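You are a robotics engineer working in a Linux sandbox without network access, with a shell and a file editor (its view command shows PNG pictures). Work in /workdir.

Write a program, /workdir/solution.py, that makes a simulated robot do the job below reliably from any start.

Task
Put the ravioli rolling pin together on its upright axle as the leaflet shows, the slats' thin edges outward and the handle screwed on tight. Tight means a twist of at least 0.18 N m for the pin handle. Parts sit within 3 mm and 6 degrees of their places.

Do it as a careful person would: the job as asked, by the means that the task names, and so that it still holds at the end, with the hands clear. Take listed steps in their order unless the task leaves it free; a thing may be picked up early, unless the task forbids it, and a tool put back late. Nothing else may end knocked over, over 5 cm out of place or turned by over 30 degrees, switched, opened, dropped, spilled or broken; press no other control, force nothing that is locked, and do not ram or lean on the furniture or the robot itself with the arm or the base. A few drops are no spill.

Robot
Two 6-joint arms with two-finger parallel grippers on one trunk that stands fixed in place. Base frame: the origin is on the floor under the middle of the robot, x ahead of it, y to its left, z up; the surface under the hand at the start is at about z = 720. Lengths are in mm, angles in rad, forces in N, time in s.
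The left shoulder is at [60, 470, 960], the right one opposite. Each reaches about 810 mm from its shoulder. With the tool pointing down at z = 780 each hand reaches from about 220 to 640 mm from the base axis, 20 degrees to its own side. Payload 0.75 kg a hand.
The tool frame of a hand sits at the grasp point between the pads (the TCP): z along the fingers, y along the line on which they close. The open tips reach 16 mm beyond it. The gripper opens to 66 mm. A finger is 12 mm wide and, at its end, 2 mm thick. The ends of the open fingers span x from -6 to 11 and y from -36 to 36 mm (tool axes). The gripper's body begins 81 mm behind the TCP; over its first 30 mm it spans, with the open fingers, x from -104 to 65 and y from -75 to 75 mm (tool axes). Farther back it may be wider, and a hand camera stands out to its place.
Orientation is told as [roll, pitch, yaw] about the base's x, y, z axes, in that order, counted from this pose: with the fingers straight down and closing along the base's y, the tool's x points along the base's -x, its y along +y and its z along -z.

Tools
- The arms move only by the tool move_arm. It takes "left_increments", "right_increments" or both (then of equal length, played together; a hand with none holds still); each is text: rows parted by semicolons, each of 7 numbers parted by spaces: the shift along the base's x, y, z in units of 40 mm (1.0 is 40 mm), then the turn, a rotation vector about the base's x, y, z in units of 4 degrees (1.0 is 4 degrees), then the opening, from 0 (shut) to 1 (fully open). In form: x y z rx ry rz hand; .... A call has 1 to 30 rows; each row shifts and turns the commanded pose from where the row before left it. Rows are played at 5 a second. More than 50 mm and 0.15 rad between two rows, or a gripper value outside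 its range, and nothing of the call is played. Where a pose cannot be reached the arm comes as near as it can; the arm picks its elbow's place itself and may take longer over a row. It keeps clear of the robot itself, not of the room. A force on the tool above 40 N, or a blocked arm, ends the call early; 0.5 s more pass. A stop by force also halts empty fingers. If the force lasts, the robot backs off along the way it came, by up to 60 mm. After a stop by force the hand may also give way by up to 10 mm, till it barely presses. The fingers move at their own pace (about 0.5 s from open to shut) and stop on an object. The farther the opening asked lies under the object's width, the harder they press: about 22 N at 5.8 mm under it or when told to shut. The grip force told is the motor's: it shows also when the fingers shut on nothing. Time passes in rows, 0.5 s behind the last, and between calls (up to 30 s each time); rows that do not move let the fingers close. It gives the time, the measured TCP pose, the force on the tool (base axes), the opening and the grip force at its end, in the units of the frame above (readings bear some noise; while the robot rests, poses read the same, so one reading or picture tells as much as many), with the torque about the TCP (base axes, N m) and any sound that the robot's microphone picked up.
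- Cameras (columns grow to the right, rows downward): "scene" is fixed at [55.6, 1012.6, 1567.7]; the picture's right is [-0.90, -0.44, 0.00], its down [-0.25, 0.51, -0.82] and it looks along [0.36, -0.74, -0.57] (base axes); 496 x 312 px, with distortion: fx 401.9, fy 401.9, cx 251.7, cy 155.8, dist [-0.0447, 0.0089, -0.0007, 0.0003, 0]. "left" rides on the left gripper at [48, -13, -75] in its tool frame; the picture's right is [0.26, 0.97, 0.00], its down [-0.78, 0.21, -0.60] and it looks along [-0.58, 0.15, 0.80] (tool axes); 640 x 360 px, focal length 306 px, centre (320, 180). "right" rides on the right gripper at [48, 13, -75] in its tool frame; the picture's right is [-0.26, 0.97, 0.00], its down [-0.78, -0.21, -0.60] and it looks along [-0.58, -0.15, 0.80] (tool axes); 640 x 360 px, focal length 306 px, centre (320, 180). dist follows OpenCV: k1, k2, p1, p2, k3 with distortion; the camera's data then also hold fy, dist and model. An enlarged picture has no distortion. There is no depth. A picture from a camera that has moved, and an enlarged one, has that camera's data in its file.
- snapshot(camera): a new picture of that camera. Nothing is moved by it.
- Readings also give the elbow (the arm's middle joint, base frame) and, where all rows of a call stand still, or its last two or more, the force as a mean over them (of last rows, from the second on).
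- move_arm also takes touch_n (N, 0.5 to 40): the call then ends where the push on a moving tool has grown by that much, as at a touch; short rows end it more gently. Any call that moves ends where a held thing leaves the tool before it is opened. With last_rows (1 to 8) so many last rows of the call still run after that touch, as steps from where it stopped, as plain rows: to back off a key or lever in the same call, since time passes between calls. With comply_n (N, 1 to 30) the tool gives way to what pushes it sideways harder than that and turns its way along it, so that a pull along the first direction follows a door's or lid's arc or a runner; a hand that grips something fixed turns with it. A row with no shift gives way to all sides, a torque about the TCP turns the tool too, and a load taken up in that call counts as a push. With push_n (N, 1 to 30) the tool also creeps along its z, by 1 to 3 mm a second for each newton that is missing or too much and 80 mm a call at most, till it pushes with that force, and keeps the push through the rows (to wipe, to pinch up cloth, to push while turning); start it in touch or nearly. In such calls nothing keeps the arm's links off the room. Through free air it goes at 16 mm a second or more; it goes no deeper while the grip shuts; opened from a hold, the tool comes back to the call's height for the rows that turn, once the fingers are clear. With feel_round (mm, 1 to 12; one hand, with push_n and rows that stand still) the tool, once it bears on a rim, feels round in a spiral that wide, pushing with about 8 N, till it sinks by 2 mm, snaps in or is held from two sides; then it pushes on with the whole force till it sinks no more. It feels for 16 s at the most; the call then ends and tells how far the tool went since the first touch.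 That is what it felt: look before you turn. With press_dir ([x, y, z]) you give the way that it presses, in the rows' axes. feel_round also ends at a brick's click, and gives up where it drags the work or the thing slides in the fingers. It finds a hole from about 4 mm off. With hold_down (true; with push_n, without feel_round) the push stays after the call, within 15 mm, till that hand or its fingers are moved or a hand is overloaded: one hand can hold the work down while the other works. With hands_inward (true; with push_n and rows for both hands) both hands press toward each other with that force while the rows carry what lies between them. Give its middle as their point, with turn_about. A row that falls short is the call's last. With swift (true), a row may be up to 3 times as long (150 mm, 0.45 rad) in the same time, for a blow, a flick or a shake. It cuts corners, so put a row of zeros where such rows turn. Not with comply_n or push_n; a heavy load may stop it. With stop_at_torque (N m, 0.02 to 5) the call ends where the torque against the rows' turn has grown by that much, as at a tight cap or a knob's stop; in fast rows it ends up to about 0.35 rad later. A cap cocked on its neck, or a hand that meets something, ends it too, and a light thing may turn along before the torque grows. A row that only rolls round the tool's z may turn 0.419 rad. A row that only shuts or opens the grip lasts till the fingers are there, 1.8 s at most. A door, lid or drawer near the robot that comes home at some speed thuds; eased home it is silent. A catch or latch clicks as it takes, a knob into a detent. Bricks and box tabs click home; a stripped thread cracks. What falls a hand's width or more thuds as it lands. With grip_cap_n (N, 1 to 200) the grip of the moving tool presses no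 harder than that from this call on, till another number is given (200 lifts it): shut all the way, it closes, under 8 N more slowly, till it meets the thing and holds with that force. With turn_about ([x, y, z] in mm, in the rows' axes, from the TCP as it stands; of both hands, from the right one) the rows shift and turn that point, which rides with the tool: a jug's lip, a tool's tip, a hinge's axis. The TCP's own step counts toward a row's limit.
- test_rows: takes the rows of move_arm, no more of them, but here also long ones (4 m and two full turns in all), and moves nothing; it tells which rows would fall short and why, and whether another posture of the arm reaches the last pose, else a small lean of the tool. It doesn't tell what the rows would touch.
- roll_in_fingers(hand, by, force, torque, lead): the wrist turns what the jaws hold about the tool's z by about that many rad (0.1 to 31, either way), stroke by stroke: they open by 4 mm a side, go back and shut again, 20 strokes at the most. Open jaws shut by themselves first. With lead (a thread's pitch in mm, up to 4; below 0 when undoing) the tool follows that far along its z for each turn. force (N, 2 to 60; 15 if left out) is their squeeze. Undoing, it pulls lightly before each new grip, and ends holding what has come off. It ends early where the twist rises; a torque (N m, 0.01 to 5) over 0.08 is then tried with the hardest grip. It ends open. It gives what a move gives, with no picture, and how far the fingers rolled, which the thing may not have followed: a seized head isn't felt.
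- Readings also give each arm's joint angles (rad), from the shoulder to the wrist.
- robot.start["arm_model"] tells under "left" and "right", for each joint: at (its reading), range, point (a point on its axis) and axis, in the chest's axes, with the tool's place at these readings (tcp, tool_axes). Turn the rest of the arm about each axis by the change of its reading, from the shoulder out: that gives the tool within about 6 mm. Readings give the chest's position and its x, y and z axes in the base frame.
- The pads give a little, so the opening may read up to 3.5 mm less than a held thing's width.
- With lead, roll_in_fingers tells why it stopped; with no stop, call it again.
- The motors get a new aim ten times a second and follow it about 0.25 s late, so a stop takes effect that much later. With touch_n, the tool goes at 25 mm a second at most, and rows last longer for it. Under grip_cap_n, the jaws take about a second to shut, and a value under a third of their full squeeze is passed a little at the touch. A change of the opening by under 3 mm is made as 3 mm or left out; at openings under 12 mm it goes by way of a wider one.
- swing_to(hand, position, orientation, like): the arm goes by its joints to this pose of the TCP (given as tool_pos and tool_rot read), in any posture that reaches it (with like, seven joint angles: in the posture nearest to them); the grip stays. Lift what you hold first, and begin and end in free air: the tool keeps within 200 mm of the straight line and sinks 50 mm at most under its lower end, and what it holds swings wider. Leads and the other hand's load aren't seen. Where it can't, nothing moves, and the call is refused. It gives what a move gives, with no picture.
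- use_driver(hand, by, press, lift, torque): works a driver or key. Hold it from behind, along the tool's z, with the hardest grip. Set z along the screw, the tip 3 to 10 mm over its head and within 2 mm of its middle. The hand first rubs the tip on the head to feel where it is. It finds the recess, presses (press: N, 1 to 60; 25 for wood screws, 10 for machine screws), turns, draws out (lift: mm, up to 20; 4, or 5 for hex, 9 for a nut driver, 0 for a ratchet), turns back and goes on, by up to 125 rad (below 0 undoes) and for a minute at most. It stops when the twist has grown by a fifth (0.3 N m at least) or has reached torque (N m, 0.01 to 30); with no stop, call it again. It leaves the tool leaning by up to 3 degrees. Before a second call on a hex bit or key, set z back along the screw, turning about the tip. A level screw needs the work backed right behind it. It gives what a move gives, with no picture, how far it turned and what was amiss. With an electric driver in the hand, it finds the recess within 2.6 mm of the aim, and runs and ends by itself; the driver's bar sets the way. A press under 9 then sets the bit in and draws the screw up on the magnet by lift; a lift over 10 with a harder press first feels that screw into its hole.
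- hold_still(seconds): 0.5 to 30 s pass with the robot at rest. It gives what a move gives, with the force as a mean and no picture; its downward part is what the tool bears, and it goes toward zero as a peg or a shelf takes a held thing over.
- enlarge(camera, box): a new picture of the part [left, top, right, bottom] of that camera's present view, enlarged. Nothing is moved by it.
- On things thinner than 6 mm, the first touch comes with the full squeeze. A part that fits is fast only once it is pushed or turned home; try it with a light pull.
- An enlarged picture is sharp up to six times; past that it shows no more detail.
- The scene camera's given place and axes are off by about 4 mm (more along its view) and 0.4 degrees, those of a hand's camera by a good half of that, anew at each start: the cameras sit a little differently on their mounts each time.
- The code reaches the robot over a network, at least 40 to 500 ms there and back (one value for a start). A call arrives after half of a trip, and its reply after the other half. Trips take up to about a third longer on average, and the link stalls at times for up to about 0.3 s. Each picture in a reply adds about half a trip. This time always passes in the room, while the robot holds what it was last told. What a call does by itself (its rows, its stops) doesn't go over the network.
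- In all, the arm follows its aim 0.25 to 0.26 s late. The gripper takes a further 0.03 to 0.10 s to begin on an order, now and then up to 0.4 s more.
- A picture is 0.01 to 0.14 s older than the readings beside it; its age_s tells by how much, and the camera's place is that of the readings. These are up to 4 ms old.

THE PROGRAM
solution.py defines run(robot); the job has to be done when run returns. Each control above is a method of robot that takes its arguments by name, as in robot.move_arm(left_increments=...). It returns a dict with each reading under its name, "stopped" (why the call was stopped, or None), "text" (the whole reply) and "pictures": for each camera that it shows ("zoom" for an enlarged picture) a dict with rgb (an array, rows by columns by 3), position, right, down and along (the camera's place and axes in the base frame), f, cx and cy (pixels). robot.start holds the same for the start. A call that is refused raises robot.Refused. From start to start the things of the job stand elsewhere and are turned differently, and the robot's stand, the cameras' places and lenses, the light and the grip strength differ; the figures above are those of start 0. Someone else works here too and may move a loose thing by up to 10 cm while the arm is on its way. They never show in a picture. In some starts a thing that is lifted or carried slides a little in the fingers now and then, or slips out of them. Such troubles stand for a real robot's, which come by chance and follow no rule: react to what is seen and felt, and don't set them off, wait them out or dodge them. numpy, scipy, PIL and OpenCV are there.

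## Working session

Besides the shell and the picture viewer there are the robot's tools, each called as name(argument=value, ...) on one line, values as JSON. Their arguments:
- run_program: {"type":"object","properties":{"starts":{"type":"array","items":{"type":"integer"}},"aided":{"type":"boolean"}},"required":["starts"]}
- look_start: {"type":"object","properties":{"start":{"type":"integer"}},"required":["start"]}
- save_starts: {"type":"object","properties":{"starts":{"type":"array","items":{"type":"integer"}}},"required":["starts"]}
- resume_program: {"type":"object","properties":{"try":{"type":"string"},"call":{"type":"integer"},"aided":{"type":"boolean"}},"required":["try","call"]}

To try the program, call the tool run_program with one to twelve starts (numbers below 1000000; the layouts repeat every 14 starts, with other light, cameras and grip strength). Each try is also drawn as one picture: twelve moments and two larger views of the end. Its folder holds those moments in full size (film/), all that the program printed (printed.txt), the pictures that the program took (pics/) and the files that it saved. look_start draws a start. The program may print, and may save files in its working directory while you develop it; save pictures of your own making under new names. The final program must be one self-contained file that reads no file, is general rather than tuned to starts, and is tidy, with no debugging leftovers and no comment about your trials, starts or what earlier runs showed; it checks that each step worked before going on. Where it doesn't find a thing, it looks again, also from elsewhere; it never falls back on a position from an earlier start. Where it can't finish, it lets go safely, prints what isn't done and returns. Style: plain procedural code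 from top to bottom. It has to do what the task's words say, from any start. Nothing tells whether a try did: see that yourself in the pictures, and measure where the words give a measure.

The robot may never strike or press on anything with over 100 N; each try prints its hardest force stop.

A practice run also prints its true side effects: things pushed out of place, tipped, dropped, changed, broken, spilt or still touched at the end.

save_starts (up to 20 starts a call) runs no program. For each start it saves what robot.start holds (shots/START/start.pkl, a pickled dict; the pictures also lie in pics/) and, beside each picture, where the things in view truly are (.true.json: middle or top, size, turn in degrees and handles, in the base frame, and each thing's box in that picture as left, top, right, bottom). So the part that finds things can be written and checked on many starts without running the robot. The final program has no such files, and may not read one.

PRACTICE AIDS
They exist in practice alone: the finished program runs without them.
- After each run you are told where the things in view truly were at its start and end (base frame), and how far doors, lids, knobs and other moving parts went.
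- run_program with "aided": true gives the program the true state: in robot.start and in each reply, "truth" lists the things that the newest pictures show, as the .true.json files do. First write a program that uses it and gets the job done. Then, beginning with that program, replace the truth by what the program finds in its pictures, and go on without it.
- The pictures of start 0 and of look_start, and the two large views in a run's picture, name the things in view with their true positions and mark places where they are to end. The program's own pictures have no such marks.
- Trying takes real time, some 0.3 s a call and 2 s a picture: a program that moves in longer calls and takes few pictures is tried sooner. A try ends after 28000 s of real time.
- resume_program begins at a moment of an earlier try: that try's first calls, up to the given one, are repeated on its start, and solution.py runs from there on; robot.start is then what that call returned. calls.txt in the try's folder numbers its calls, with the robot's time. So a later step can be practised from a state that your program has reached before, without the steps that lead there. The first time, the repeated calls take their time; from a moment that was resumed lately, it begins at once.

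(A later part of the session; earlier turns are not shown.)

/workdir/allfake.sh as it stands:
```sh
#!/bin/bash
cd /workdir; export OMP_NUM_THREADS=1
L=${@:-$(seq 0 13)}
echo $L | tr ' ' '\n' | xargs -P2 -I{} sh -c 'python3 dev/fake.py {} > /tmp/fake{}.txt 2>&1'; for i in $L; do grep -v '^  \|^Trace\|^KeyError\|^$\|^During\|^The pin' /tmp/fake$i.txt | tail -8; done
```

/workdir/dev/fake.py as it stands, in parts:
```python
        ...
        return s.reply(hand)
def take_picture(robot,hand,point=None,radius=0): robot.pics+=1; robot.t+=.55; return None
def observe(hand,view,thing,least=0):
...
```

```bash
cd /workdir && cat dev/p6_move.py dev/p7_look.py
```

```text
# ---------------------------------------------------------------- moving the arms

LOAD_BALLS = {
    "disc": np.c_[circle(24, 12), np.zeros(12), np.full(12, 6)],
    "collar": np.c_[circle(24, 12), np.zeros(12), np.full(12, 6)],
    "sleeve": np.array([(0, 0, z, 16) for z in (-8, 8)], float),
    "handle": np.array([(0, 0, z, 16) for z in (-28, -10, 10, 28)], float),
    "slat": np.array([(0, 0, z, 9) for z in range(-70, 71, 14)], float),
}
WIDTHS = {"disc": 58, "collar": 58, "sleeve": 28, "handle": 26, "slat": 14}
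JOINT_SCATTER = np.array([1.3, 1.8, 3.5, 4, 3.5, 4]) * 1e-3


class Trouble(Exception):
    """A step did not go as it should."""


def other_hand(hand):
    return HANDS[1 - HANDS.index(hand)]


def load_of(hand):
    return next((thing for thing in THINGS if thing["hand"] == hand), None)


def clearance(hand, joints, gap=None, ignore=(), loaded=False):
    """How far a hand, its arm and, if loaded, what it holds keep from everything, at true joint angles.

    The other arm also counts along the way that it is about to take with its load.
    """
    balls, load, other = hand_balls(ARMS[hand]["gap"] if gap is None else gap), load_of(hand), other_hand(hand)
    if loaded and load:
        riding = LOAD_BALLS[load["kind"]]
        balls = np.vstack([balls, np.c_[carry(load["frame"], riding[:, :3]), riding[:, 3]]])
    centres, radii = arm_balls(hand, joints, balls)
    distance = room_distance(centres)
    for kind, top in (("axle", AXLE_TOP), ("holder", SLAT_TOPS)):
        if not things_of(kind):
            distance = np.minimum(distance, centres[..., 2] - TABLE - top)
    for thing in THINGS:
        if thing is not load and not any(thing is spared for spared in ignore):
            inside = carry(inverse(thing_pose(thing)), centres)
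            distance = np.minimum.reduce([distance] + [block_distance(inside, block) - 2 for block in BLOCKS[thing["kind"]]])
    for posture in [true_joints(other), *(load_of(other) or {}).get("way", ())]:
        theirs, sizes = arm_balls(other, posture, hand_balls(ARMS[other]["gap"]))
        squares = (centres ** 2).sum(axis=-1)[..., None] + (theirs ** 2).sum(axis=-1) - 2 * centres @ theirs.T
        distance = np.minimum(distance, (np.sqrt(np.maximum(squares, 0)) - sizes).min(axis=-1) - 15)
    slack = np.where(radii > 10, 4, 0)
    return (distance - radii - slack).min(axis=-1)


def leads(hand, joints):
    """How far the command must lie from these joint angles to move each joint down (row 0) or up (row 1).

    Gravity makes the soft joints sag, and friction holds them until the command is some way ahead.
    """
    heights = forward(hand, np.vstack([joints, joints + 1e-4 * np.eye(6)]))[0][:, 2] @ [0, 0, -110, 1]
    levers = (heights[1:] - heights[0]) / 1e-4
    sag = levers * np.array([0, 4.6, 2.6, 10, 7, 0]) * 1e-5
    play = np.array([5.5, 1, 6, 4, 3, 4]) * 1e-3 + abs(levers) * np.array([0, 2.2, 0, 0, 0, 0]) * 1e-5
    return np.array([sag - play, sag + play]) + ARMS[hand]["learnt"]


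def commands_along(hand, path):
    """Commands that take the joints along a path of true angles."""
    arm, commands = ARMS[hand], []
    place, went = arm["joints"], np.zeros(6)
    lead = np.zeros(6) if arm["command"] is None else arm["command"] - place
    for joints in np.asarray(path) - joint_errors(hand):
        moving = abs(joints - place) > 4e-4
        went = np.where(moving, np.sign(joints - place), went)
        lead = np.where(moving, np.where(went > 0, *leads(hand, joints)[::-1]), lead)
        place = np.where(moving, joints, place)
        commands.append(place + lead)
    return np.array(commands)


def finish_move(reply, hand, command):
    """Take in a move's reply, and see that it ran to its end and that the hand still has its load."""
    arm, load = ARMS[hand], load_of(hand)
    take_in(reply)
    arm["command"] = None if reply["stopped"] else command
    if load and arm["gap"] < 0.45 * WIDTHS[load["kind"]]:
        forget(load)
        raise Trouble("the %s slipped out of the fingers" % load["kind"])
    if reply["stopped"]:
        raise Trouble("the %s arm was stopped: %s" % (hand, reply["stopped"]))


def swing(robot, hand, joints):
    """Go to true joint angles by the joints; in two halves where the robot finds no way."""
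    command = commands_along(hand, [joints])[0]
    tool = forward(hand, command)[0]
    try:
        reply = robot.swing_to(hand=hand, position=tool[:3, 3].tolist(), like=np.insert(command, 2, 0).tolist(),
                               orientation=Rotation.from_matrix(tool[:3, :3] @ TOOL_DOWN).as_euler("xyz").tolist())
    except robot.Refused as refusal:
        if abs(joints - true_joints(hand)).max() < 0.1:
            raise Trouble("the %s arm can't go on: %s" % (hand, refusal))
        swing(robot, hand, (joints + true_joints(hand)) / 2)
        return swing(robot, hand, joints)
    finish_move(reply, hand, command)


def plan_path(hand, goal, widening):
    """Joint angles to pass on a free way to the goal, or None. Away from its ends the way gets wider, by so many mm a rad.

    Two trees of ways grow from the ends, toward the smallest detours first, till they meet.
    """
    start, weights = true_joints(hand), [1, 1, 1, 0.5, 0.5, 0.3]
    ends = np.array([start, goal])
    margins = clearance(hand, ends, loaded=True) - 3

    def spare(path):
        wanted = (margins + widening * abs((path[:, None] - ends) * weights).max(axis=2)).min(axis=1)
        return clearance(hand, path, loaded=True) - np.minimum(wanted, 20)

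    def toward(first, last):
        path = np.linspace(first, last, int(abs((last - first) * weights).max() / 0.025) + 3)
        blocked = np.flatnonzero(spare(path[1:]) <= 0)
        return path[int(0.8 * blocked[0])] if len(blocked) else last

    if toward(start, goal) is goal:
        return [goal]
    vias = start + (goal - start) * DICE.uniform(-0.2, 1.2, (900, 1)).clip(0, 1)
    vias += DICE.uniform(0.05, 0.7, (900, 1)) * (DICE.normal(size=(900, 6)) * [0.4, 0.4, 0.5, 0.6, 0.6, 0.6] - [0, 0.6, 0, 0, 0, 0])
    vias = vias[(joint_room(hand, vias) > 0.05) & (abs(vias[:, 4]) < 1.7) & (spare(vias) > 10)]
    trees = [[start]], [[goal]]
    for number, via in enumerate(sorted(vias, key=lambda via: np.linalg.norm(via - ends, axis=1).sum())):
        for tree in trees[::(-1) ** number]:
            way = min(tree, key=lambda way: np.linalg.norm((way[-1] - via) * weights))
            via = toward(way[-1], via)
            tree.append(way + [via])
        if trees[0][-1][-1] is trees[1][-1][-1]:
            way, path = trees[0][-1] + trees[1][-1][-2::-1], []
            while len(way) > 1:
                way = way[max(k for k in range(1, len(way)) if k == 1 or toward(way[0], way[k]) is way[k]):]
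                path.append(way[0])
            return path
    return None


def try_travel(robot, hand, goal):
    """Go to true joint angles on a way that keeps clear of everything; tells whether there was one."""
    path = plan_path(hand, goal, 60) or plan_path(hand, goal, 0) or []
    for joints in path:
        start = true_joints(hand)
        for share in np.linspace(0, 1, int(abs(joints - start).max() / 0.9) + 2)[1:]:
            swing(robot, hand, start + share * (joints - start))
    return bool(path)


def travel(robot, hand, goal):
    if not try_travel(robot, hand, goal):
        raise Trouble("no free way for the %s arm" % hand)


def follow(hand, joints, tools):
    """The joint angles along tool poses, going on from these, as far as the arm can follow."""
    path = []
    for tool in tools:
        ahead = nearest_posture(hand, tool, joints)
        if ahead is None or joint_room(hand, ahead) < 0.03 or abs(ahead - joints).max() > 0.5:
            break
        joints = ahead
        path.append(joints)
    return np.array(path).reshape(-1, 6)


def straight(start, goal, step):
    """Tool poses on a straight line, at most a step apart."""
    way = offset(start, goal)
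    count = int(max(np.linalg.norm(way[:3]), 250 * np.linalg.norm(way[3:])) / step) + 1
    return [nudge(start, share * way) for share in np.r_[0.3 / count, np.linspace(0, 1, count + 1)[1:]]]


def steps_between(hand, commands):
    """The tool's shifts and turns (base axes) from each command to the next."""
    tools = forward(hand, commands)[0]
    turns = Rotation.from_matrix(tools[1:, :3, :3] @ tools[:-1, :3, :3].transpose(0, 2, 1)).as_rotvec()
    return np.diff(tools[:, :3, 3], axis=0), turns


def play(robot, hand, commands, openings=None):
    """Send joint commands as rows, split where they are too long; the fingers' opening stays unless it is given for each."""
    arm = ARMS[hand]
    way = np.vstack([arm["command"], commands])
    shifts, turns = steps_between(hand, way)
    counts = np.maximum(np.linalg.norm(shifts, axis=1) / 40, np.linalg.norm(turns, axis=1) / 0.14).astype(int) + 1
    commands = np.vstack([np.linspace(last, ahead, count + 1)[1:] for last, ahead, count in zip(way, way[1:], counts)])
    openings = np.repeat(np.broadcast_to(arm["opening"] if openings is None else openings, len(counts)), counts)
    for first in range(0, len(commands), 30):
        batch = slice(first, first + 30)
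        shifts, turns = steps_between(hand, np.vstack([arm["command"], commands[batch]]))
        rows = np.c_[shifts / 40, np.degrees(turns) / 4, openings[batch] / OPEN]
        try:
            reply = robot.move_arm(**{hand + "_increments": "; ".join(" ".join("%.5f" % value for value in row) for row in rows)})
        except robot.Refused as refusal:
            raise Trouble("the %s arm can't go on: %s" % (hand, refusal))
        arm["opening"] = openings[batch][-1]
        finish_move(reply, hand, commands[batch][-1])


def take_command(robot, hand):
    """After a stop the commanded pose is not known: set it anew."""
    if ARMS[hand]["command"] is None:
        swing(robot, hand, true_joints(hand))


def trace(robot, hand, tools):
    """Lead the tool through true poses."""
    take_command(robot, hand)
    path = follow(hand, true_joints(hand), tools)
    if len(path) < len(tools):
        raise Trouble("the %s arm can't reach" % hand)
    commands = commands_along(hand, path)
    play(robot, hand, np.vstack([commands, commands[-1]]))


def glide(robot, hand, goal, step=10):
    trace(robot, hand, straight(tool_pose(hand), goal, step))


def misses(hand, goal, point, upward):
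    """How far a point of the tool is from its goal, and how each joint moves it.

    Height counts by the share upward, and a turn over a lever of 30 mm.
    """
    tool, weights = tool_pose(hand), np.array([1, 1, upward, 30, 30, 30])
    place = carry(tool, point)
    miss = np.r_[carry(goal, point) - place, Rotation.from_matrix(goal[:3, :3] @ tool[:3, :3].T).as_rotvec()]
    return miss * weights, adjoint(shifted(tool, -place)) @ joint_slopes(hand, true_joints(hand)) * weights[:, None]


def distance_to(hand, goal, point, upward):
    return np.linalg.norm(misses(hand, goal, point, upward)[0])


def inch(robot, hand, goal, point, upward, rows=2):
    """A small move by as few joints as pays, for each joint that moves stops a little off.

    Gives each joint's way and how far it fell short.
    """
    take_command(robot, hand)
    arm, options = ARMS[hand], []
    miss, slopes = misses(hand, goal, point, upward)
    for used in list(itertools.product((0, 1), repeat=6))[1:]:
        part = slopes * used
        step = np.linalg.solve(part.T @ part + 15 ** 2 * np.eye(6), part.T @ miss)
        options.append((((miss - part @ step) ** 2).sum() + 0.6 * ((part * JOINT_SCATTER) ** 2).sum(), step))
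    step = min(options, key=lambda option: option[0])[1]
    target = arm["joints"] + step
    down, up = leads(hand, target)
    creeping = np.arange(6) < 2
    resting = np.where(creeping, target + (down + up) / 2, arm["command"])
    pushing = np.where(step == 0, resting, target + np.where(step > 0, up, down))
    ramp = pushing - np.linspace(1, 0, rows + 1)[1:, None] * step
    play(robot, hand, np.vstack([ramp, pushing, np.where(creeping, resting, pushing)]))
    return np.sign(step), target - arm["joints"]


def settle(robot, hand, goal, within, point, upward=1.0):
    """Bring a point of the tool to its goal in free air; what each move misses teaches the joints' leads."""
    arm = ARMS[hand]
    if distance_to(hand, goal, point, 1) > 8:
        glide(robot, hand, goal)
    for _ in range(10):
        if distance_to(hand, goal, point, upward) < within:
            break
        way, short = inch(robot, hand, goal, point, upward)
        shares = np.where([way < 0, way > 0], 0.6, 0.2) * abs(way)
        arm["learnt"] = np.clip(0.93 * arm["learnt"] + shares * short, -0.009, 0.009)


def set_fingers(robot, hand, opening):
    take_command(robot, hand)
    play(robot, hand, np.tile(ARMS[hand]["command"], (2, 1)), opening)


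def relax(robot, hand):
    """Stop pressing: command the place where the arm is."""
    take_command(robot, hand)
    joints = ARMS[hand]["joints"]
    play(robot, hand, np.tile(joints + leads(hand, joints).mean(axis=0), (2, 1)))

# ---------------------------------------------------------------- finding the parts

PARKED = np.array([0.0, -0.5, 1.5, 0.0, 1.4, 0.0])
SURVEY = [("left", (480, 200), -0.5), ("right", (480, -120), 0.5), ("left", (420, 420), 0.2), ("right", (400, -260), -0.2),
          ("left", (380, 120), -1.2), ("right", (400, 0), 1.2), ("left", (620, 330), 0.0), ("right", (620, -150), 0.3),
          ("left", (300, 330), 2.5), ("right", (300, -150), -2.5), ("left", (640, 120), -0.6), ("left", (560, 540), 0.5),
          ("right", (580, -400), -0.3), ("left", (300, 560), 1.5), ("right", (300, -480), -1.5), ("right", (660, 40), 0.9)]


def park(robot, hand):
    if abs(true_joints(hand) - PARKED).max() > 0.1:
        travel(robot, hand, PARKED)


def sight_is_free(eye, point, spare=25):
    ray = point + np.linspace(spare, np.linalg.norm(eye - point), 25)[:, None] * unit(eye - point)
    return all(block_distance(carry(inverse(thing_pose(thing)), ray), block).min() > 3
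               for thing in THINGS for block in BLOCKS[thing["kind"]])


def go_to_see(robot, hand, point, distance, heading, tilt, spare=25):
    """Bring a hand's camera to look at a point, as nearly as can be toward a heading, tilted from straight down.

    Empty fingers are opened, for shut ones hide much of the picture.
    """
    options, mount = [], inverse(camera_in_tool(hand))
    wanted = tool_axes(heading, tilt, False)[:, 2]
    for spread in np.linspace(0, 0.9, 900):
        along = unit(wanted + spread * DICE.normal(size=3))
        axes = tool_axes(np.arctan2(along[1], along[0]), np.arccos(-along[2]), False) @ turn(2, DICE.uniform(-np.pi, np.pi))
        eye = point - distance * (1 + 0.4 * abs(spread * DICE.normal())) * along
        for joints in postures(hand, pose(eye, axes) @ mount):
            if joint_room(hand, joints) > 0.1 and 0.2 < abs(joints[4]) < 1.7:
                cost = 5 * np.linalg.norm(along - wanted) + 2 * np.linalg.norm(eye - point) / distance
                options.append((cost + 0.25 * np.linalg.norm(joints - true_joints(hand)), joints, eye))
    gap = None if load_of(hand) else OPEN
    good = (joints for _, joints, eye in sorted(options, key=lambda option: option[0])
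            if clearance(hand, joints, gap, loaded=True) > 22 and sight_is_free(eye, point, spare))
    if not any(try_travel(robot, hand, joints) for joints in itertools.islice(good, 4)):
        raise Trouble("the %s camera can't get a view" % hand)
    if gap and ARMS[hand]["opening"] < OPEN:
        set_fingers(robot, hand, OPEN)


def look(robot, hand):
    """Check all things in a hand camera's view, give up those that are gone, and find those not known."""
    view = take_picture(robot, hand)
    observe_all(hand, view)
    for thing in [thing for thing in THINGS if thing["missed"] > 1 and thing["state"] == "loose"]:
        forget(thing)
    discover(hand, view)
    return view


def look_closely(robot, hand, point, radius, things):
    """Fit some things to an enlarged picture of a ball round a point; tells of each whether it was found."""
    view = take_picture(robot, hand, point, radius)
    return [observe(hand, view, thing) for thing in things]


def give_up_place(thing):
    """A thing is not where it was: forget it. The holder and the slats in it go together."""
    for gone in [thing] if thing["state"] == "loose" else holder_and_slats():
        forget(gone)
    raise Trouble("the %s is not where it was" % thing["kind"])


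def find_facing(view, slat):
    """Tell from a close view of a slat's top whether it is there, and which way its thin edge faces."""
    (guess, spread, _), blockers = expected("left", slat), blockers_for("left", slat)
    fits = []
    for quarter in range(4):
        spin = pose(axes=turn(2, quarter * np.pi / 2))
        fit = fit_shape(view, SHAPES["slat"], guess @ spin, adjoint(inverse(spin)) @ spread @ adjoint(inverse(spin)).T, blockers)
        fits.append((max(fit["share"], 0.01) if fit else 0, quarter))
    fits.sort(reverse=True)
    say("facing", np.round(np.array(fits) * 100))
    if fits[0][0] > 0.55 and fits[0][0] > 1.15 * fits[1][0]:
        jostle([slat], slat["frame"], doubts(0, 0), fits[0][1] * np.pi / 2)
        slat["facing"] = bool(observe("left", view, slat))
    elif 0 < fits[0][0] < 0.4:
        slat["missed"] += 1


def read_holder(robot):
    """Find out which of the holder's sockets hold a slat, and how each faces."""
    for heading in (-1.2, -0.3, -2.0):
        unknown = [slat for slat in things_of("slat", "stored") if not slat["facing"]]
        if not unknown:
            break
        holder = things_of("holder")[0]
        go_to_see(robot, "left", carry(holder["frame"], [0, 0, 160]), 160, heading, 0.3, 60)
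        look(robot, "left")
        if holder["missed"]:
            give_up_place(holder)
        for slat in unknown:
            find_facing(take_picture(robot, "left", carry(slat["frame"], [0, 0, 73]), 15), slat)
            if slat["missed"] > 1:
                forget(slat)


def missing_kinds():
    return [kind for kind, count in WANTED.items() if len(things_of(kind)) < count]


def look_over(robot, hand, place, heading, distance):
    """Look down at a place on the table, if the hand's camera can get there."""
    if not load_of(other_hand(hand)) and np.hypot(*(tool_pose(other_hand(hand))[:2, 3] - place)) < 350:
        park(robot, other_hand(hand))
    try:
        go_to_see(robot, hand, np.r_[place, TABLE + 30], distance, heading, 0.45, 150)
    except Trouble:
        return
    look(robot, hand)


def survey(robot, least=0):
    """Look over the table until everything is found: where things were lost, then from at least so many other places."""
    near = [(HANDS[int(place[1] < 0)], place, heading) for heading in (0.0, 1.0, -1.0) for place in LOST]
    for number, (hand, place, heading) in enumerate(near + SURVEY):
        if number >= least and not missing_kinds():
            break
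        look_over(robot, hand, place, heading, 400 if number < 6 or not things_of("axle") else 300)
    LOST.clear()
```

```bash
cd /workdir && sed -i 's/robot.t+=.55; return None/robot.t+=.55; return True/' dev/fake.py && time ./allfake.sh
```

```text
[255 571] room 0.43856779969295273 0.44013594352799945 [-31.8  20.7   0. ]
[308 686] room 0.43856779969295273 0.44013594352799945 [-31.8  20.7   0. ]
[364 808] room 0.43856779969295273 0.44013594352799945 [-31.8  20.7   0. ]
[422 933] room 0.43856779969295273 0.44013594352799945 [-31.8  20.7   0. ]
start 0 calls 597 pics 165 sim 1443 cpu 68 dis2.1 /1.8 d58 sle3.2 /2.2 dis0.5 dis3.0 /2.0 d10 sle3.3 /2.2 dis0.6 dis2.9 /2.2 sle2.9 /2.2 dis0.0 dis3.4 /2.2 sla2.8 /1.9 d128 sla2.9 /1.9 d128 sla2.9 /1.9 d128 sla2.9 /1.9 d128 col0.7 /1.5 han3.4 /2.2
[156 360] room 0.23320410020585491 0.6 [-31.6  21.2   0. ]
[171 394] dragged [-31.6  21.2   0. ] [-31.6  21.2  -0. ] 0 
start 1 calls 581 pics 162 sim 1413 cpu 59 dis2.8 /1.8 d58 sle3.2 /2.2 dis3.0 /2.0 d10 sle3.3 /2.2 dis0.9 dis3.4 /2.2 sle1.6 /2.2 dis0.9 dis3.4 /2.2 sla2.8 /1.9 d128 sla2.9 /1.9 d128 sla2.9 /1.9 d128 sla2.9 /1.9 d128 col3.2 /2.1 han3.4 /2.2
layout lacks ['slat']
start 2 calls 530 pics 151 sim 1304 cpu 41 dis2.8 /1.8 d58 sle3.2 /2.2 dis2.3 /1.5 sle3.3 /2.2 dis1.0 /2.2 sle2.5 /1.6 dis0.0 dis3.4 /2.2 sla2.9 /1.9 d128 sla2.9 /1.9 d128 sla2.9 /1.9 d128 sla2.9 /1.9 d128 col3.2 /2.1 han3.4 /2.2
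[254 569] room 0.0 0.6 [-33.   18.9   0. ]
[274 614] dragged [-33.   18.9   0. ] [-33.   18.9  -0. ] 0 
start 3 calls 609 pics 169 sim 1472 cpu 48 dis2.8 /1.8 d58 sle3.2 /2.2 dis0.3 dis3.1 /2.0 d10 sle3.3 /2.2 dis0.0 dis3.4 /2.2 sle3.4 /2.2 dis0.0 dis3.4 /2.2 sla2.4 /1.9 d128 sla2.1 /1.7 d128 sla1.7 /1.7 d128 sla2.9 /1.9 d128 col3.2 /2.1 han3.4 /2.2
start 4 calls 565 pics 158 sim 1376 cpu 41 dis2.8 /1.8 d58 sle3.2 /2.1 dis2.4 /2.0 d10 sle3.3 /2.2 dis0.0 dis3.4 /2.2 sle3.4 /2.2 dis0.0 dis3.4 /2.2 sla2.8 /1.9 d125 sla2.9 /1.9 d128 sla2.9 /1.9 d128 sla2.9 /1.9 d128 col3.2 /2.1 han3.3 /2.2
[235 528] room 0.20898292280010278 0.6 [-30.7  22.4   0. ]
[253 569] dragged [-30.7  22.4   0. ] [-30.7  22.4  -0. ] 0 
start 5 calls 611 pics 169 sim 1475 cpu 46 dis2.7 /1.8 d58 sle3.2 /2.2 dis2.7 /1.9 d12 sle3.3 /2.2 dis0.7 dis3.4 /2.2 sle3.4 /2.2 dis0.7 dis3.3 /2.2 sla2.8 /1.9 d128 sla2.9 /1.9 d128 sla2.9 /1.9 d128 sla2.9 /1.9 d128 col3.2 /2.1 han0.5 han3.4 /2.2
[193 437] room 0.5391692370158063 0.5391692370158063 [0. 0. 0.]
[239 535] room 0.0 0.6 [-30.1  23.1   0. ]
[258 578] dragged [-30.1  23.1   0. ] [-30.1  23.1  -0. ] 0 
start 6 calls 583 pics 162 sim 1416 cpu 42 dis2.8 /1.8 d58 sle3.2 /2.2 dis2.5 /1.8 d25 sle3.3 /2.2 dis0.0 dis3.4 /2.2 sle3.4 /2.2 dis0.0 dis3.4 /2.1 sla2.8 /1.9 d125 sla2.9 /1.9 d128 sla2.9 /1.9 d128 sla2.9 /1.9 d128 col1.0 /1.5 han3.4 /2.2
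[228 515] room 0.0 0.6 [-35.3  14.    0. ]
[245 553] dragged [-35.3  14.    0. ] [-35.3  14.   -0. ] 0 
start 7 calls 574 pics 162 sim 1399 cpu 48 dis2.8 /1.8 d58 sle3.2 /2.2 dis3.0 /2.0 d10 sle3.3 /2.2 dis0.0 dis3.4 /2.2 sle3.4 /2.2 dis0.0 dis3.4 /2.2 sla1.9 /1.8 d128 sla2.3 /1.9 d128 sla1.6 /1.8 d128 sla0.5 /1.9 d128 col3.2 /2.1 han3.4 /2.2
[287 638] room 0.3733769612064064 0.6 [-32.1  20.3   0. ]
[305 679] dragged [-32.1  20.3   0. ] [-32.1  20.3  -0. ] 0 
start 8 calls 629 pics 176 sim 1514 cpu 45 dis0.2 dis2.8 /1.8 d58 sle3.2 /2.2 dis0.4 dis3.0 /2.0 d10 sle3.3 /2.2 dis0.0 dis3.3 /2.2 sle3.4 /2.2 dis0.0 dis3.4 /2.2 sla2.8 /1.9 d128 sla2.9 /1.9 d128 sla2.9 /1.9 d128 sla2.9 /1.9 d128 col1.3 /1.5 han3.4 /2.2
[251 563] room 0.0 0.6 [ 0.   0.  21.7]
[268 605] dragged [ 0.   0.  21.7] [ 0.  -0.  21.7] 0 
start 9 calls 614 pics 169 sim 1485 cpu 33 dis2.8 /1.8 d58 sle3.2 /2.2 dis0.0 dis3.0 /1.9 d12 sle3.3 /2.2 dis0.0 dis3.4 /2.2 sle3.4 /2.2 dis0.0 dis3.4 /2.2 sla2.8 /1.9 d128 sla2.4 /1.7 d128 sla2.9 /1.9 d128 sla2.4 /1.7 d128 col3.2 /2.1 han3.4 /2.2
[230 519] room 0.0 0.6 [-32.6  19.6   0. ]
[246 555] dragged [-32.6  19.6   0. ] [-32.6  19.6  -0. ] 0 
start 10 calls 569 pics 162 sim 1389 cpu 28 dis2.8 /1.8 d58 sle3.2 /2.2 dis3.0 /2.0 d8 sle3.3 /2.2 dis0.0 dis3.4 /2.2 sle3.4 /2.2 dis0.0 dis3.4 /2.2 sla2.8 /1.9 d128 sla2.9 /1.9 d128 sla2.9 /1.9 d128 sla2.9 /1.9 d128 col1.4 /1.5 han3.4 /2.2
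[150 347] room 0.4157251262710959 0.5506684789572347 [-33.4  18.    0. ]
[165 382] dragged [-33.4  18.    0. ] [-33.5  18.   -0. ] 0 
start 11 calls 566 pics 162 sim 1383 cpu 26 dis2.8 /1.8 d58 sle3.2 /2.2 dis1.8 /2.0 d10 sle3.3 /2.2 dis0.0 dis3.4 /2.2 sle1.0 /2.2 dis0.0 dis3.4 /2.2 sla2.9 /1.9 d128 sla2.9 /1.9 d128 sla2.9 /1.9 d128 sla2.9 /1.9 d128 col3.2 /2.1 han1.9 /2.2
[155 358] room 0.0 0.6 [-32.3  19.9   0. ]
[170 392] dragged [-32.3  19.9   0. ] [-32.4  19.9  -0. ] 0 
start 12 calls 589 pics 162 sim 1429 cpu 27 dis2.8 /1.8 d58 sle3.2 /2.2 dis1.8 /2.0 d10 sle3.3 /2.2 dis0.0 dis3.4 /2.2 sle1.1 /1.6 dis0.0 dis3.3 /2.2 sla2.8 /1.9 d125 sla2.9 /1.9 d128 sla2.9 /1.9 d128 sla2.9 /1.9 d128 col3.2 /2.1 han3.4 /2.2
start 13 calls 562 pics 158 sim 1370 cpu 27 dis2.8 /1.8 d58 sle3.2 /2.1 dis2.8 /2.0 d8 sle3.3 /2.2 dis0.0 dis3.4 /2.2 sle3.4 /2.2 dis0.0 dis3.4 /2.2 sla2.8 /1.9 d125 sla2.9 /1.9 d128 sla2.9 /1.9 d128 sla2.9 /1.9 d128 col3.2 /2.1 han2.5 /1.6
real	5m30.665s
user	9m35.293s
sys	0m11.516s
```

```bash
cd /workdir && cat dev/p5_map.py
```

```text
# ---------------------------------------------------------------- where everything truly is
#
# One Kalman filter holds each arm's errors (joint offsets, a part of them that changes with the
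# posture, and the camera's mount) and the pose of each thing. A thing's frame is in the base's
# axes, or in the tool's while a hand holds it.

THINGS = []
LOST = []
FILTER = {}
OFFSET_DOUBT = np.array([15, 18, 18, 35, 25, 50]) * 1e-3
POSTURE_DOUBT = np.array([5, 5, 5, 5, 5, 7]) * 1e-3
HOLDER_SOCKETS = fourfold([(28, 28)])


def doubts(shift, angle):
    return np.diag(np.r_[np.broadcast_to(shift, 3), np.broadcast_to(angle, 3)] ** 2)


def adjoint(frame):
    """Turns a nudge of a frame into the same motion in the axes that the frame stands in."""
    result = np.kron(np.eye(2), frame[:3, :3])
    result[:3, 3:] = np.cross(frame[:3, 3], frame[:3, :3].T).T
    return result


def read_tool(reply, hand):
    return pose(reply[hand + "_tool_pos"], Rotation.from_euler("xyz", reply[hand + "_tool_rot"]).as_matrix() @ TOOL_DOWN)


def set_up_arms(start):
    for number, hand in enumerate(HANDS):
        model = start["arm_model"][hand]
        ARMS[hand] = {
            "shoulder": np.add(model["point"][1], start["chest position"]), "mirror": np.sign(model["axis"][0][2]),
            "limits": np.delete(model["range"], 2, axis=0), "joints": np.delete(model["at"], 2), "command": None,
            "learnt": np.zeros((2, 6)), "read": read_tool(start, hand), "gap": start[hand + "_finger_gap"], "opening": OPEN,
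            "mount": inverse(read_tool(start, hand)) @ prepare(start["pictures"][hand])["read"],
            "at": 18 * number, "grey": 0.0, "table": np.ones(3)}


def clear_map():
    THINGS.clear()
    FILTER["cov"] = np.diag(np.tile(np.r_[OFFSET_DOUBT, POSTURE_DOUBT, [2.5] * 3, [0.004] * 3], 2) ** 2)
    for arm in ARMS.values():
        arm["errors"] = np.zeros(18)


def doubt_arm(hand):
    """Trust an arm's errors less, as after a long move."""
    span = np.arange(6, 12) + ARMS[hand]["at"]
    FILTER["cov"][span, span] += POSTURE_DOUBT ** 2


def note_joints(hand, joints):
    """Take in new joint readings: the farther a joint went, the less its error is known."""
    arm, cov = ARMS[hand], FILTER["cov"]
    travel = abs(joints - arm["joints"])
    kept, span = np.exp(-travel / 2), np.arange(6, 12) + arm["at"]
    cov[span] *= kept[:, None]
    cov[:, span] *= kept
    cov[span, span] += (1 - kept ** 2) * POSTURE_DOUBT ** 2 + np.minimum(travel, 5e-4) ** 2
    arm["errors"][6:12] *= kept
    arm["joints"] = joints


def take_in(reply):
    """Note a reply's finger gaps, forces and joint angles; the tool's pose sharpens the coarse angles."""
    weights = 1 / np.repeat([0.3, 0.001], 3)
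    for hand, arm in ARMS.items():
        tool = read_tool(reply, hand)
        arm.update(gap=reply[hand + "_finger_gap"], force=reply[hand + "_force"], torque=reply[hand + "_ft_torque"])
        if np.linalg.norm(offset(arm["read"], tool) * weights) > 0.7:
            joints = np.delete(reply[hand + "_joint angles"], 2)
            slopes = joint_slopes(hand, joints) * weights[:, None]
            miss = offset(forward(hand, joints)[0], tool) * weights
            note_joints(hand, joints + np.linalg.solve(slopes.T @ slopes + np.eye(6) / 6e-4 ** 2, slopes.T @ miss))
            arm["read"] = tool


def joint_errors(hand):
    return ARMS[hand]["errors"][:6] + ARMS[hand]["errors"][6:12]


def true_joints(hand):
    return ARMS[hand]["joints"] + joint_errors(hand)


def tool_pose(hand):
    return forward(hand, true_joints(hand))[0]


def camera_in_tool(hand):
    return nudge(ARMS[hand]["mount"], ARMS[hand]["errors"][12:])


def camera_pose(hand):
    return tool_pose(hand) @ camera_in_tool(hand)


def thing_pose(thing):
    return tool_pose(thing["hand"]) @ thing["frame"] if thing["hand"] else thing["frame"]


def tool_motion(hand):
    """How the tool moves (base axes) with each entry of the filter; nothing for no hand."""
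    motion = np.zeros((6, len(FILTER["cov"])))
    if hand:
        at = ARMS[hand]["at"]
        motion[:, at:at + 12] = np.tile(adjoint(tool_pose(hand)) @ joint_slopes(hand, true_joints(hand)), 2)
    return motion


def camera_motion(hand):
    motion = tool_motion(hand)
    motion[:, ARMS[hand]["at"] + 12:ARMS[hand]["at"] + 18] = adjoint(camera_pose(hand))
    return motion


def thing_motion(thing):
    motion = tool_motion(thing["hand"])
    if "at" in thing:
        motion[:, thing["at"]:thing["at"] + 6] = adjoint(thing_pose(thing))
    return motion


def seen_from(hand, thing):
    """A thing's pose in a hand camera's axes, and how it is nudged by the filter's entries."""
    frame = thing_pose(thing)
    return inverse(camera_pose(hand)) @ frame, adjoint(inverse(frame)) @ (thing_motion(thing) - camera_motion(hand))


def fuse(hand, thing, fit):
    """Correct the filter by a shape that was fitted to a picture of this hand's camera."""
    sight = inverse(fit["frame"])[:3, 3]
    floor = doubts(0.03 + 3e-4 * np.linalg.norm(sight), 0.004)
    floor[:3, :3] += np.outer(sight, sight) * 0.004 ** 2
    soften = np.linalg.inv(np.eye(6) + fit["information"] @ floor)
    information, pull, cov = soften @ fit["information"], soften @ fit["pull"], FILTER["cov"]
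    done = np.zeros(len(cov))
    for _ in range(3):
        frame, slopes = seen_from(hand, thing)
        gain = cov @ slopes.T @ np.linalg.inv(np.eye(6) + information @ slopes @ cov @ slopes.T)
        step = gain @ (information @ (offset(frame, fit["frame"]) + slopes @ done) + pull) - done
        for arm in ARMS.values():
            arm["errors"] += step[arm["at"]:arm["at"] + 18]
        for other in THINGS:
            other["frame"] = nudge(other["frame"], step[other["at"]:other["at"] + 6])
        done += step
    cov = cov - gain @ information @ slopes @ cov
    FILTER["cov"] = (cov + cov.T) / 2


def put(thing, frame, doubt, hand=None, follows=None):
    """Set a thing's pose (base axes) and its holder; follows is the motion that it shares."""
    if "at" not in thing:
        thing["at"] = len(FILTER["cov"])
        FILTER["cov"] = np.pad(FILTER["cov"], (0, 6))
    THINGS[:] = [other for other in THINGS if other is not thing] + [thing]
    cov, span = FILTER["cov"], slice(thing["at"], thing["at"] + 6)
    slopes = np.zeros((6, len(cov)))
    if follows is not None:
        slopes[:, :follows.shape[1]] = adjoint(inverse(frame)) @ (follows - tool_motion(hand)[:, :follows.shape[1]])
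    shared, own = slopes @ cov, slopes @ cov @ slopes.T + doubt
    cov[span], cov[:, span] = shared, shared.T
    cov[span, span] = own
    thing.update(hand=hand, frame=inverse(tool_pose(hand)) @ frame if hand else frame, missed=0)


def loosen(thing, doubt):
    FILTER["cov"][thing["at"]:thing["at"] + 6, thing["at"]:thing["at"] + 6] += doubt


def jostle(things, frame, doubt, angle=0.0):
    """Things have moved as one: turned about a frame's z by an angle, and by a nudge of it with that covariance."""
    motion, cov = frame @ pose(axes=turn(2, angle)) @ inverse(frame), FILTER["cov"]
    slopes = np.zeros((len(cov), 6))
    for thing in things:
        span, after = slice(thing["at"], thing["at"] + 6), motion @ thing["frame"]
        change = adjoint(inverse(after) @ thing["frame"])
        cov[span] = change @ cov[span]
        cov[:, span] = cov[:, span] @ change.T
        thing["frame"], slopes[span] = after, adjoint(inverse(after) @ frame)
    cov += slopes @ doubt @ slopes.T


def forget(thing):
    """Give a thing up, and note where the search for it should begin."""
    LOST.append(np.clip(thing_pose(thing)[:2, 3], [260, -550], [640, 550]))
    THINGS[:] = [other for other in THINGS if other is not thing]
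    thing["state"] = "lost"


def things_of(kind, *states):
    return [thing for thing in THINGS if kind in (None, thing["kind"]) and (not states or thing["state"] in states)]


def holder_and_slats():
    return things_of("holder") + things_of("slat", "stored")


def axle_pose():
    return things_of("axle")[0]["frame"]


def pin_moved(doubt, angle=0.0):
    """The pin spins freely in its stand and its parts have some play: note a turn, known to within doubt."""
    jostle(things_of("axle") + things_of(None, "placed"), axle_pose(), doubts(0.15, [0.0015, 0.0015, doubt]), angle)
    for thing in things_of(None, "placed"):
        loosen(thing, doubts([0.1, 0.1, 0.03], [0.002, 0.002, 0.01]))


def table_doubt(frame, shift, angle):
    """The covariance of a thing that rests on the table: it may slide and turn about the vertical."""
    back = np.kron(np.eye(2), frame[:3, :3].T)
    return back @ doubts([shift, shift, 0.3], [0.004, 0.004, angle]) @ back.T


# ---------------------------------------------------------------- looking

WANTED = {"axle": 1, "holder": 1, "disc": 4, "collar": 1, "sleeve": 3, "handle": 1, "slat": 4}
DARK, FURNITURE = ("collar", "handle"), ("axle", "holder")
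LYING = turn(1, np.pi / 2)
# Ways to rest on the table: kind, height, axes, and the turn after which it looks the same.
RESTS = [("axle", 0, np.eye(3), np.pi / 2), ("holder", 0, np.eye(3), np.pi / 2), ("disc", 4, np.eye(3), np.pi / 2),
         ("collar", 4, np.eye(3), 0), ("handle", 13.9, turn(1, np.radians(91.5)), 2 * np.pi), ("sleeve", 20, np.eye(3), 0),
         ("sleeve", 14, LYING, np.pi), ("handle", 40, np.eye(3), 0), ("slat", 3.6, LYING @ turn(2, np.radians(76)), 2 * np.pi)]


def blockers_for(hand, thing=None):
    """The shapes that may hide a thing from a hand's camera, with their poses in its axes."""
    camera = inverse(camera_pose(hand))
    result = [(FINGERS[side], camera @ nudge(tool_pose(other), [0, side * ARMS[other]["gap"] / 2, 0, 0, 0, 0]))
              for other in HANDS for side in (1, -1)]
    return result + [(SHAPES[other["kind"]], camera @ thing_pose(other)) for other in THINGS if other is not thing]


def silhouette(view, shape, frame, grow=0):
    mask = np.zeros(view["level"].shape, np.uint8)
    corners = carry(frame, shape["faces"][:, :3])
    for triangle in np.round(project(view, corners[corners[..., 2].min(axis=1) > 3]).clip(-2e4, 2e4)).astype(np.int32):
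        cv2.fillConvexPoly(mask, triangle, 1)
    return cv2.dilate(mask, np.ones((2 * grow + 1, 2 * grow + 1), np.uint8)) > 0


def table_points(hand, view, pixels, height=0):
    """Where the rays through pixels meet the level that lies so high over the table."""
    camera = camera_pose(hand)
    rays = np.insert((pixels - view["centre"]) / view["f"], 2, 1, axis=-1) @ camera[:3, :3].T
    return camera[:3, 3] + rays * ((TABLE + height - camera[2, 3]) / np.minimum(rays[..., 2:], -1e-3))


def on_table(points):
    return (points[..., 0] > 195) & (points[..., 0] < 730) & (abs(points[..., 1]) < 640)


def all_pixels(view):
    return np.stack(np.meshgrid(np.arange(view["size"][0]), np.arange(view["size"][1])), axis=-1)


def take_picture(robot, hand, point=None, radius=0):
    """A hand camera's whole view, or enlarged so that a ball round a point fills it."""
    arm = ARMS[hand]
    if point is None:
        view = prepare(robot.snapshot(camera=hand)["pictures"][hand])
        bare = on_table(table_points(hand, view, all_pixels(view))) & (view["level"] > 0.25)
        if bare.mean() > 0.15:
            arm["grey"] = np.percentile(view["warmth"][bare], 40)
            arm["table"] = np.median(view["rgb"][bare & (abs(view["warmth"] - arm["grey"]) < 0.03)], axis=0)
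    else:
        lens = prepare(robot.start["pictures"][hand])
        centre = carry(inverse(camera_pose(hand)), point)
        half = np.clip(lens["f"] * radius / max(centre[2], 1) / lens["size"][1], 1 / 12, 1 / 2) * lens["size"]
        middle = np.clip(project(lens, centre), half, lens["size"] - half)
        box = np.round(np.r_[middle - half, middle + half]).astype(int)
        view = prepare(robot.enlarge(camera=hand, box=box.tolist())["pictures"]["zoom"])
    view["grey"] = arm["grey"]
    return view


def expected(hand, thing):
    """A thing's pose in a hand camera's axes, its covariance, and by how many mm its place is in doubt."""
    guess, slopes = seen_from(hand, thing)
    spread = slopes @ FILTER["cov"] @ slopes.T + doubts(0.15, 0.004)
    return guess, spread, np.sqrt(np.linalg.eigvalsh(spread[:3, :3]).max())


def wood_mask(hand, view, kind):
    """Which pixels have the colour of a kind of thing: light wood, dark red wood or either."""
    red, green, blue = np.moveaxis(view["rgb"] / ARMS[hand]["table"] * ARMS[hand]["table"].mean(), -1, 0)
    wood = ((red - blue) / (red + green + blue + 0.12) > 0.06) & (red > green)
    return wood if kind in FURNITURE else wood & ((green - blue > 0.42 * (red - blue)) != (kind in DARK))


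def open_pixels(view, blockers):
    return ~np.any([silhouette(view, *blocker, 2) for blocker in blockers], axis=0)


def beyond_doubt(view, shape, fit, colour, free):
    """Whether a fit shows most of a shape, with nearly all its edges and in its colour."""
    inside = silhouette(view, shape, fit["frame"])
    cut = inside[[0, -1]].sum() + inside[:, [0, -1]].sum() > 0.6 * np.sqrt(inside.sum())
    return (not cut and fit["share"] > 0.68 and fit["count"] > 0.6 * len(outline(view, shape, fit["frame"])[0])
            and colour[inside & free].sum() > 0.6 * (inside & free).sum())


def observe(hand, view, thing, least=0.48):
    """Fit a thing to a view and take that in. True if found, False if missing, None where the view can't tell.

    At least that share of its edges must show. A last try trusts the map less, and asks for more of them.
    """
    shape, blockers, trusted = SHAPES[thing["kind"]], blockers_for(hand, thing), FILTER["cov"].copy()
    vague = expected(hand, thing)[2] > 9 and not thing["hand"]
    for last in (False, False, True):
        if last:
            doubt_arm(hand)
            loosen(thing, table_doubt(thing["frame"], 4, 0.1) * (thing["state"] == "loose"))
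        guess, spread, _ = expected(hand, thing)
        fit = fit_shape(view, shape, guess, spread, blockers)
        if fit is None:
            break
        miss = offset(guess, fit["frame"])
        if fit["share"] > (0.68 if last else least) and miss @ np.linalg.solve(spread, miss) < 40:
            if not vague or beyond_doubt(view, shape, fit, wood_mask(hand, view, thing["kind"]), open_pixels(view, blockers[:4])):
                fuse(hand, thing, fit)
                thing["missed"] = 0
                return True
    FILTER["cov"] = trusted
    if fit is None or vague:
        return None
    thing["missed"] += 2 if fit["share"] < 0.2 and fit["count"] > 120 else 1
    return False


def observe_fingers(hand, view):
    """Find the open fingers' ends, which tells how the camera sits on the gripper."""
    shape = joined(*[moved(FINGER_ENDS[side], pose([0, side * ARMS[hand]["gap"] / 2, 0])) for side in (1, -1)])
    shape["edges"] = shape["edges"][shape["edges"][:, :2, 2].max(axis=1) > 0]
    fingers = {"hand": hand, "frame": np.eye(4)}
    guess, slopes = seen_from(hand, fingers)
    dark = dict(view, warmth=0.4 * (np.median(view["level"]) * 1.3 - view["level"]), grey=0)
    fit = fit_shape(dark, shape, guess, slopes @ FILTER["cov"] @ slopes.T + doubts(0.1, 0.001))
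    if fit and fit["share"] > 0.5:
        fuse(hand, fingers, fit)


def seeds(hand, view, colour, blob, shape, height, axes, period):
    """Poses on the table near a blob at which a shape's silhouette matches a colour mask best."""
    camera, found = inverse(camera_pose(hand)), []
    middle = (shape["edges"][:, 0].min(axis=0) + shape["edges"][:, 0].max(axis=0)) / 2
    place = table_points(hand, view, np.argwhere(blob).mean(axis=0)[::-1], height + 0.5 * middle[2])
    for yaw in np.arange(0, period - 1e-6, np.pi / 8) if period else [0.0]:
        frame = pose([place[0], place[1], TABLE + height], turn(2, yaw) @ axes)
        pixel = project(view, carry(camera, frame[:3, 3]))
        centred = dict(view, centre=view["centre"] + view["size"] // 2 - pixel)
        inside = silhouette(centred, shape, camera @ frame)
        band = silhouette(centred, shape, camera @ frame, 3) & ~inside
        if not 0 < inside.sum() < 3 * blob.sum():
            continue
        kernel = (inside / inside.sum() - 0.6 * band / max(band.sum(), 1)).astype(np.float32)
        scores = cv2.filter2D(colour.astype(np.float32), -1, kernel, borderType=cv2.BORDER_CONSTANT)
        scores *= cv2.dilate(blob.astype(np.uint8), np.ones((15, 15), np.uint8))
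        best = np.array(np.unravel_index(scores.argmax(), scores.shape))[::-1]
        found.append((scores.max(), pose(table_points(hand, view, best, height), frame[:3, :3])))
    found.sort(key=lambda entry: -entry[0])
    return [frame for score, frame in found[:4] if score > 0.35 and on_table(frame[:3, 3])]


def best_newcomer(hand, view, kind, height, axes, period):
    """The best fit of a thing, resting in this way, to what a view shows and the map lacks; None for none."""
    shape, blockers, options = SHAPES[kind], blockers_for(hand), []
    colour, free = wood_mask(hand, view, kind), open_pixels(view, blockers)
    unknown = colour & free & on_table(table_points(hand, view, all_pixels(view)))
    count, labels, stats, _ = cv2.connectedComponentsWithStats(
        cv2.morphologyEx(unknown.astype(np.uint8), cv2.MORPH_CLOSE, np.ones((3, 3), np.uint8)))
    known = [expected(hand, thing) for thing in things_of(kind, "loose")]
    for label in [label for label in range(1, count) if stats[label, cv2.CC_STAT_AREA] > 60]:
        for frame in seeds(hand, view, colour & free, labels == label, shape, height, axes, period):
            guess, spread, _ = expected(hand, {"hand": None, "frame": frame})
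            fit = fit_shape(view, shape, guess, spread + table_doubt(frame, 10 if kind in FURNITURE else 4, 0.2 if period else 0.01), blockers)
            if (fit and beyond_doubt(view, shape, fit, colour, free)
                    and all(np.linalg.norm((fit["frame"] - other)[:3, 3]) > 15 + 3 * doubt for other, _, doubt in known)):
                options.append(fit)
    return max(options, key=lambda fit: fit["share"], default=None)


def suppose_slats(holder):
    """Put a slat on the map in each of the holder's sockets that has none; a close look has to confirm it."""
    for x, y in HOLDER_SOCKETS:
        frame = holder["frame"] @ pose([x, y, 84])
        if all(np.linalg.norm((slat["frame"] - frame)[:3, 3]) > 20 for slat in things_of("slat", "stored")):
            put({"kind": "slat", "state": "stored", "facing": False}, frame, doubts([0.8, 0.8, 0.4], [0.012, 0.012, 0.05]),
                follows=thing_motion(holder))


def discover(hand, view):
    """Add the things that a view shows on the table and that are not known yet."""
    for kind, height, axes, period in RESTS:
        while len(things_of(kind)) < WANTED[kind] and (kind != "slat" or things_of("holder")):
            fit = best_newcomer(hand, view, kind, height, axes, period)
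            if fit is None:
                break
            seen = camera_pose(hand) @ fit["frame"]
            frame = pose([*seen[:2, 3], TABLE + height], turn(2, yaw_of(seen[:3, :3] @ axes.T)) @ axes)
            thing = {"kind": kind, "state": "fixed" if kind in FURNITURE else "loose"}
            put(thing, frame, table_doubt(frame, 60, 0.3 if period else 0.01))
            fuse(hand, thing, fit)
            if kind == "holder":
                suppose_slats(thing)


def observe_all(hand, view):
    """Check every known thing against a view, the nearest to its middle first."""
    camera = inverse(camera_pose(hand))
    for thing in sorted(THINGS, key=lambda thing: -unit(carry(camera, thing_pose(thing)[:3, 3]))[2]):
        if thing.get("facing", True):
            observe(hand, view, thing)
```

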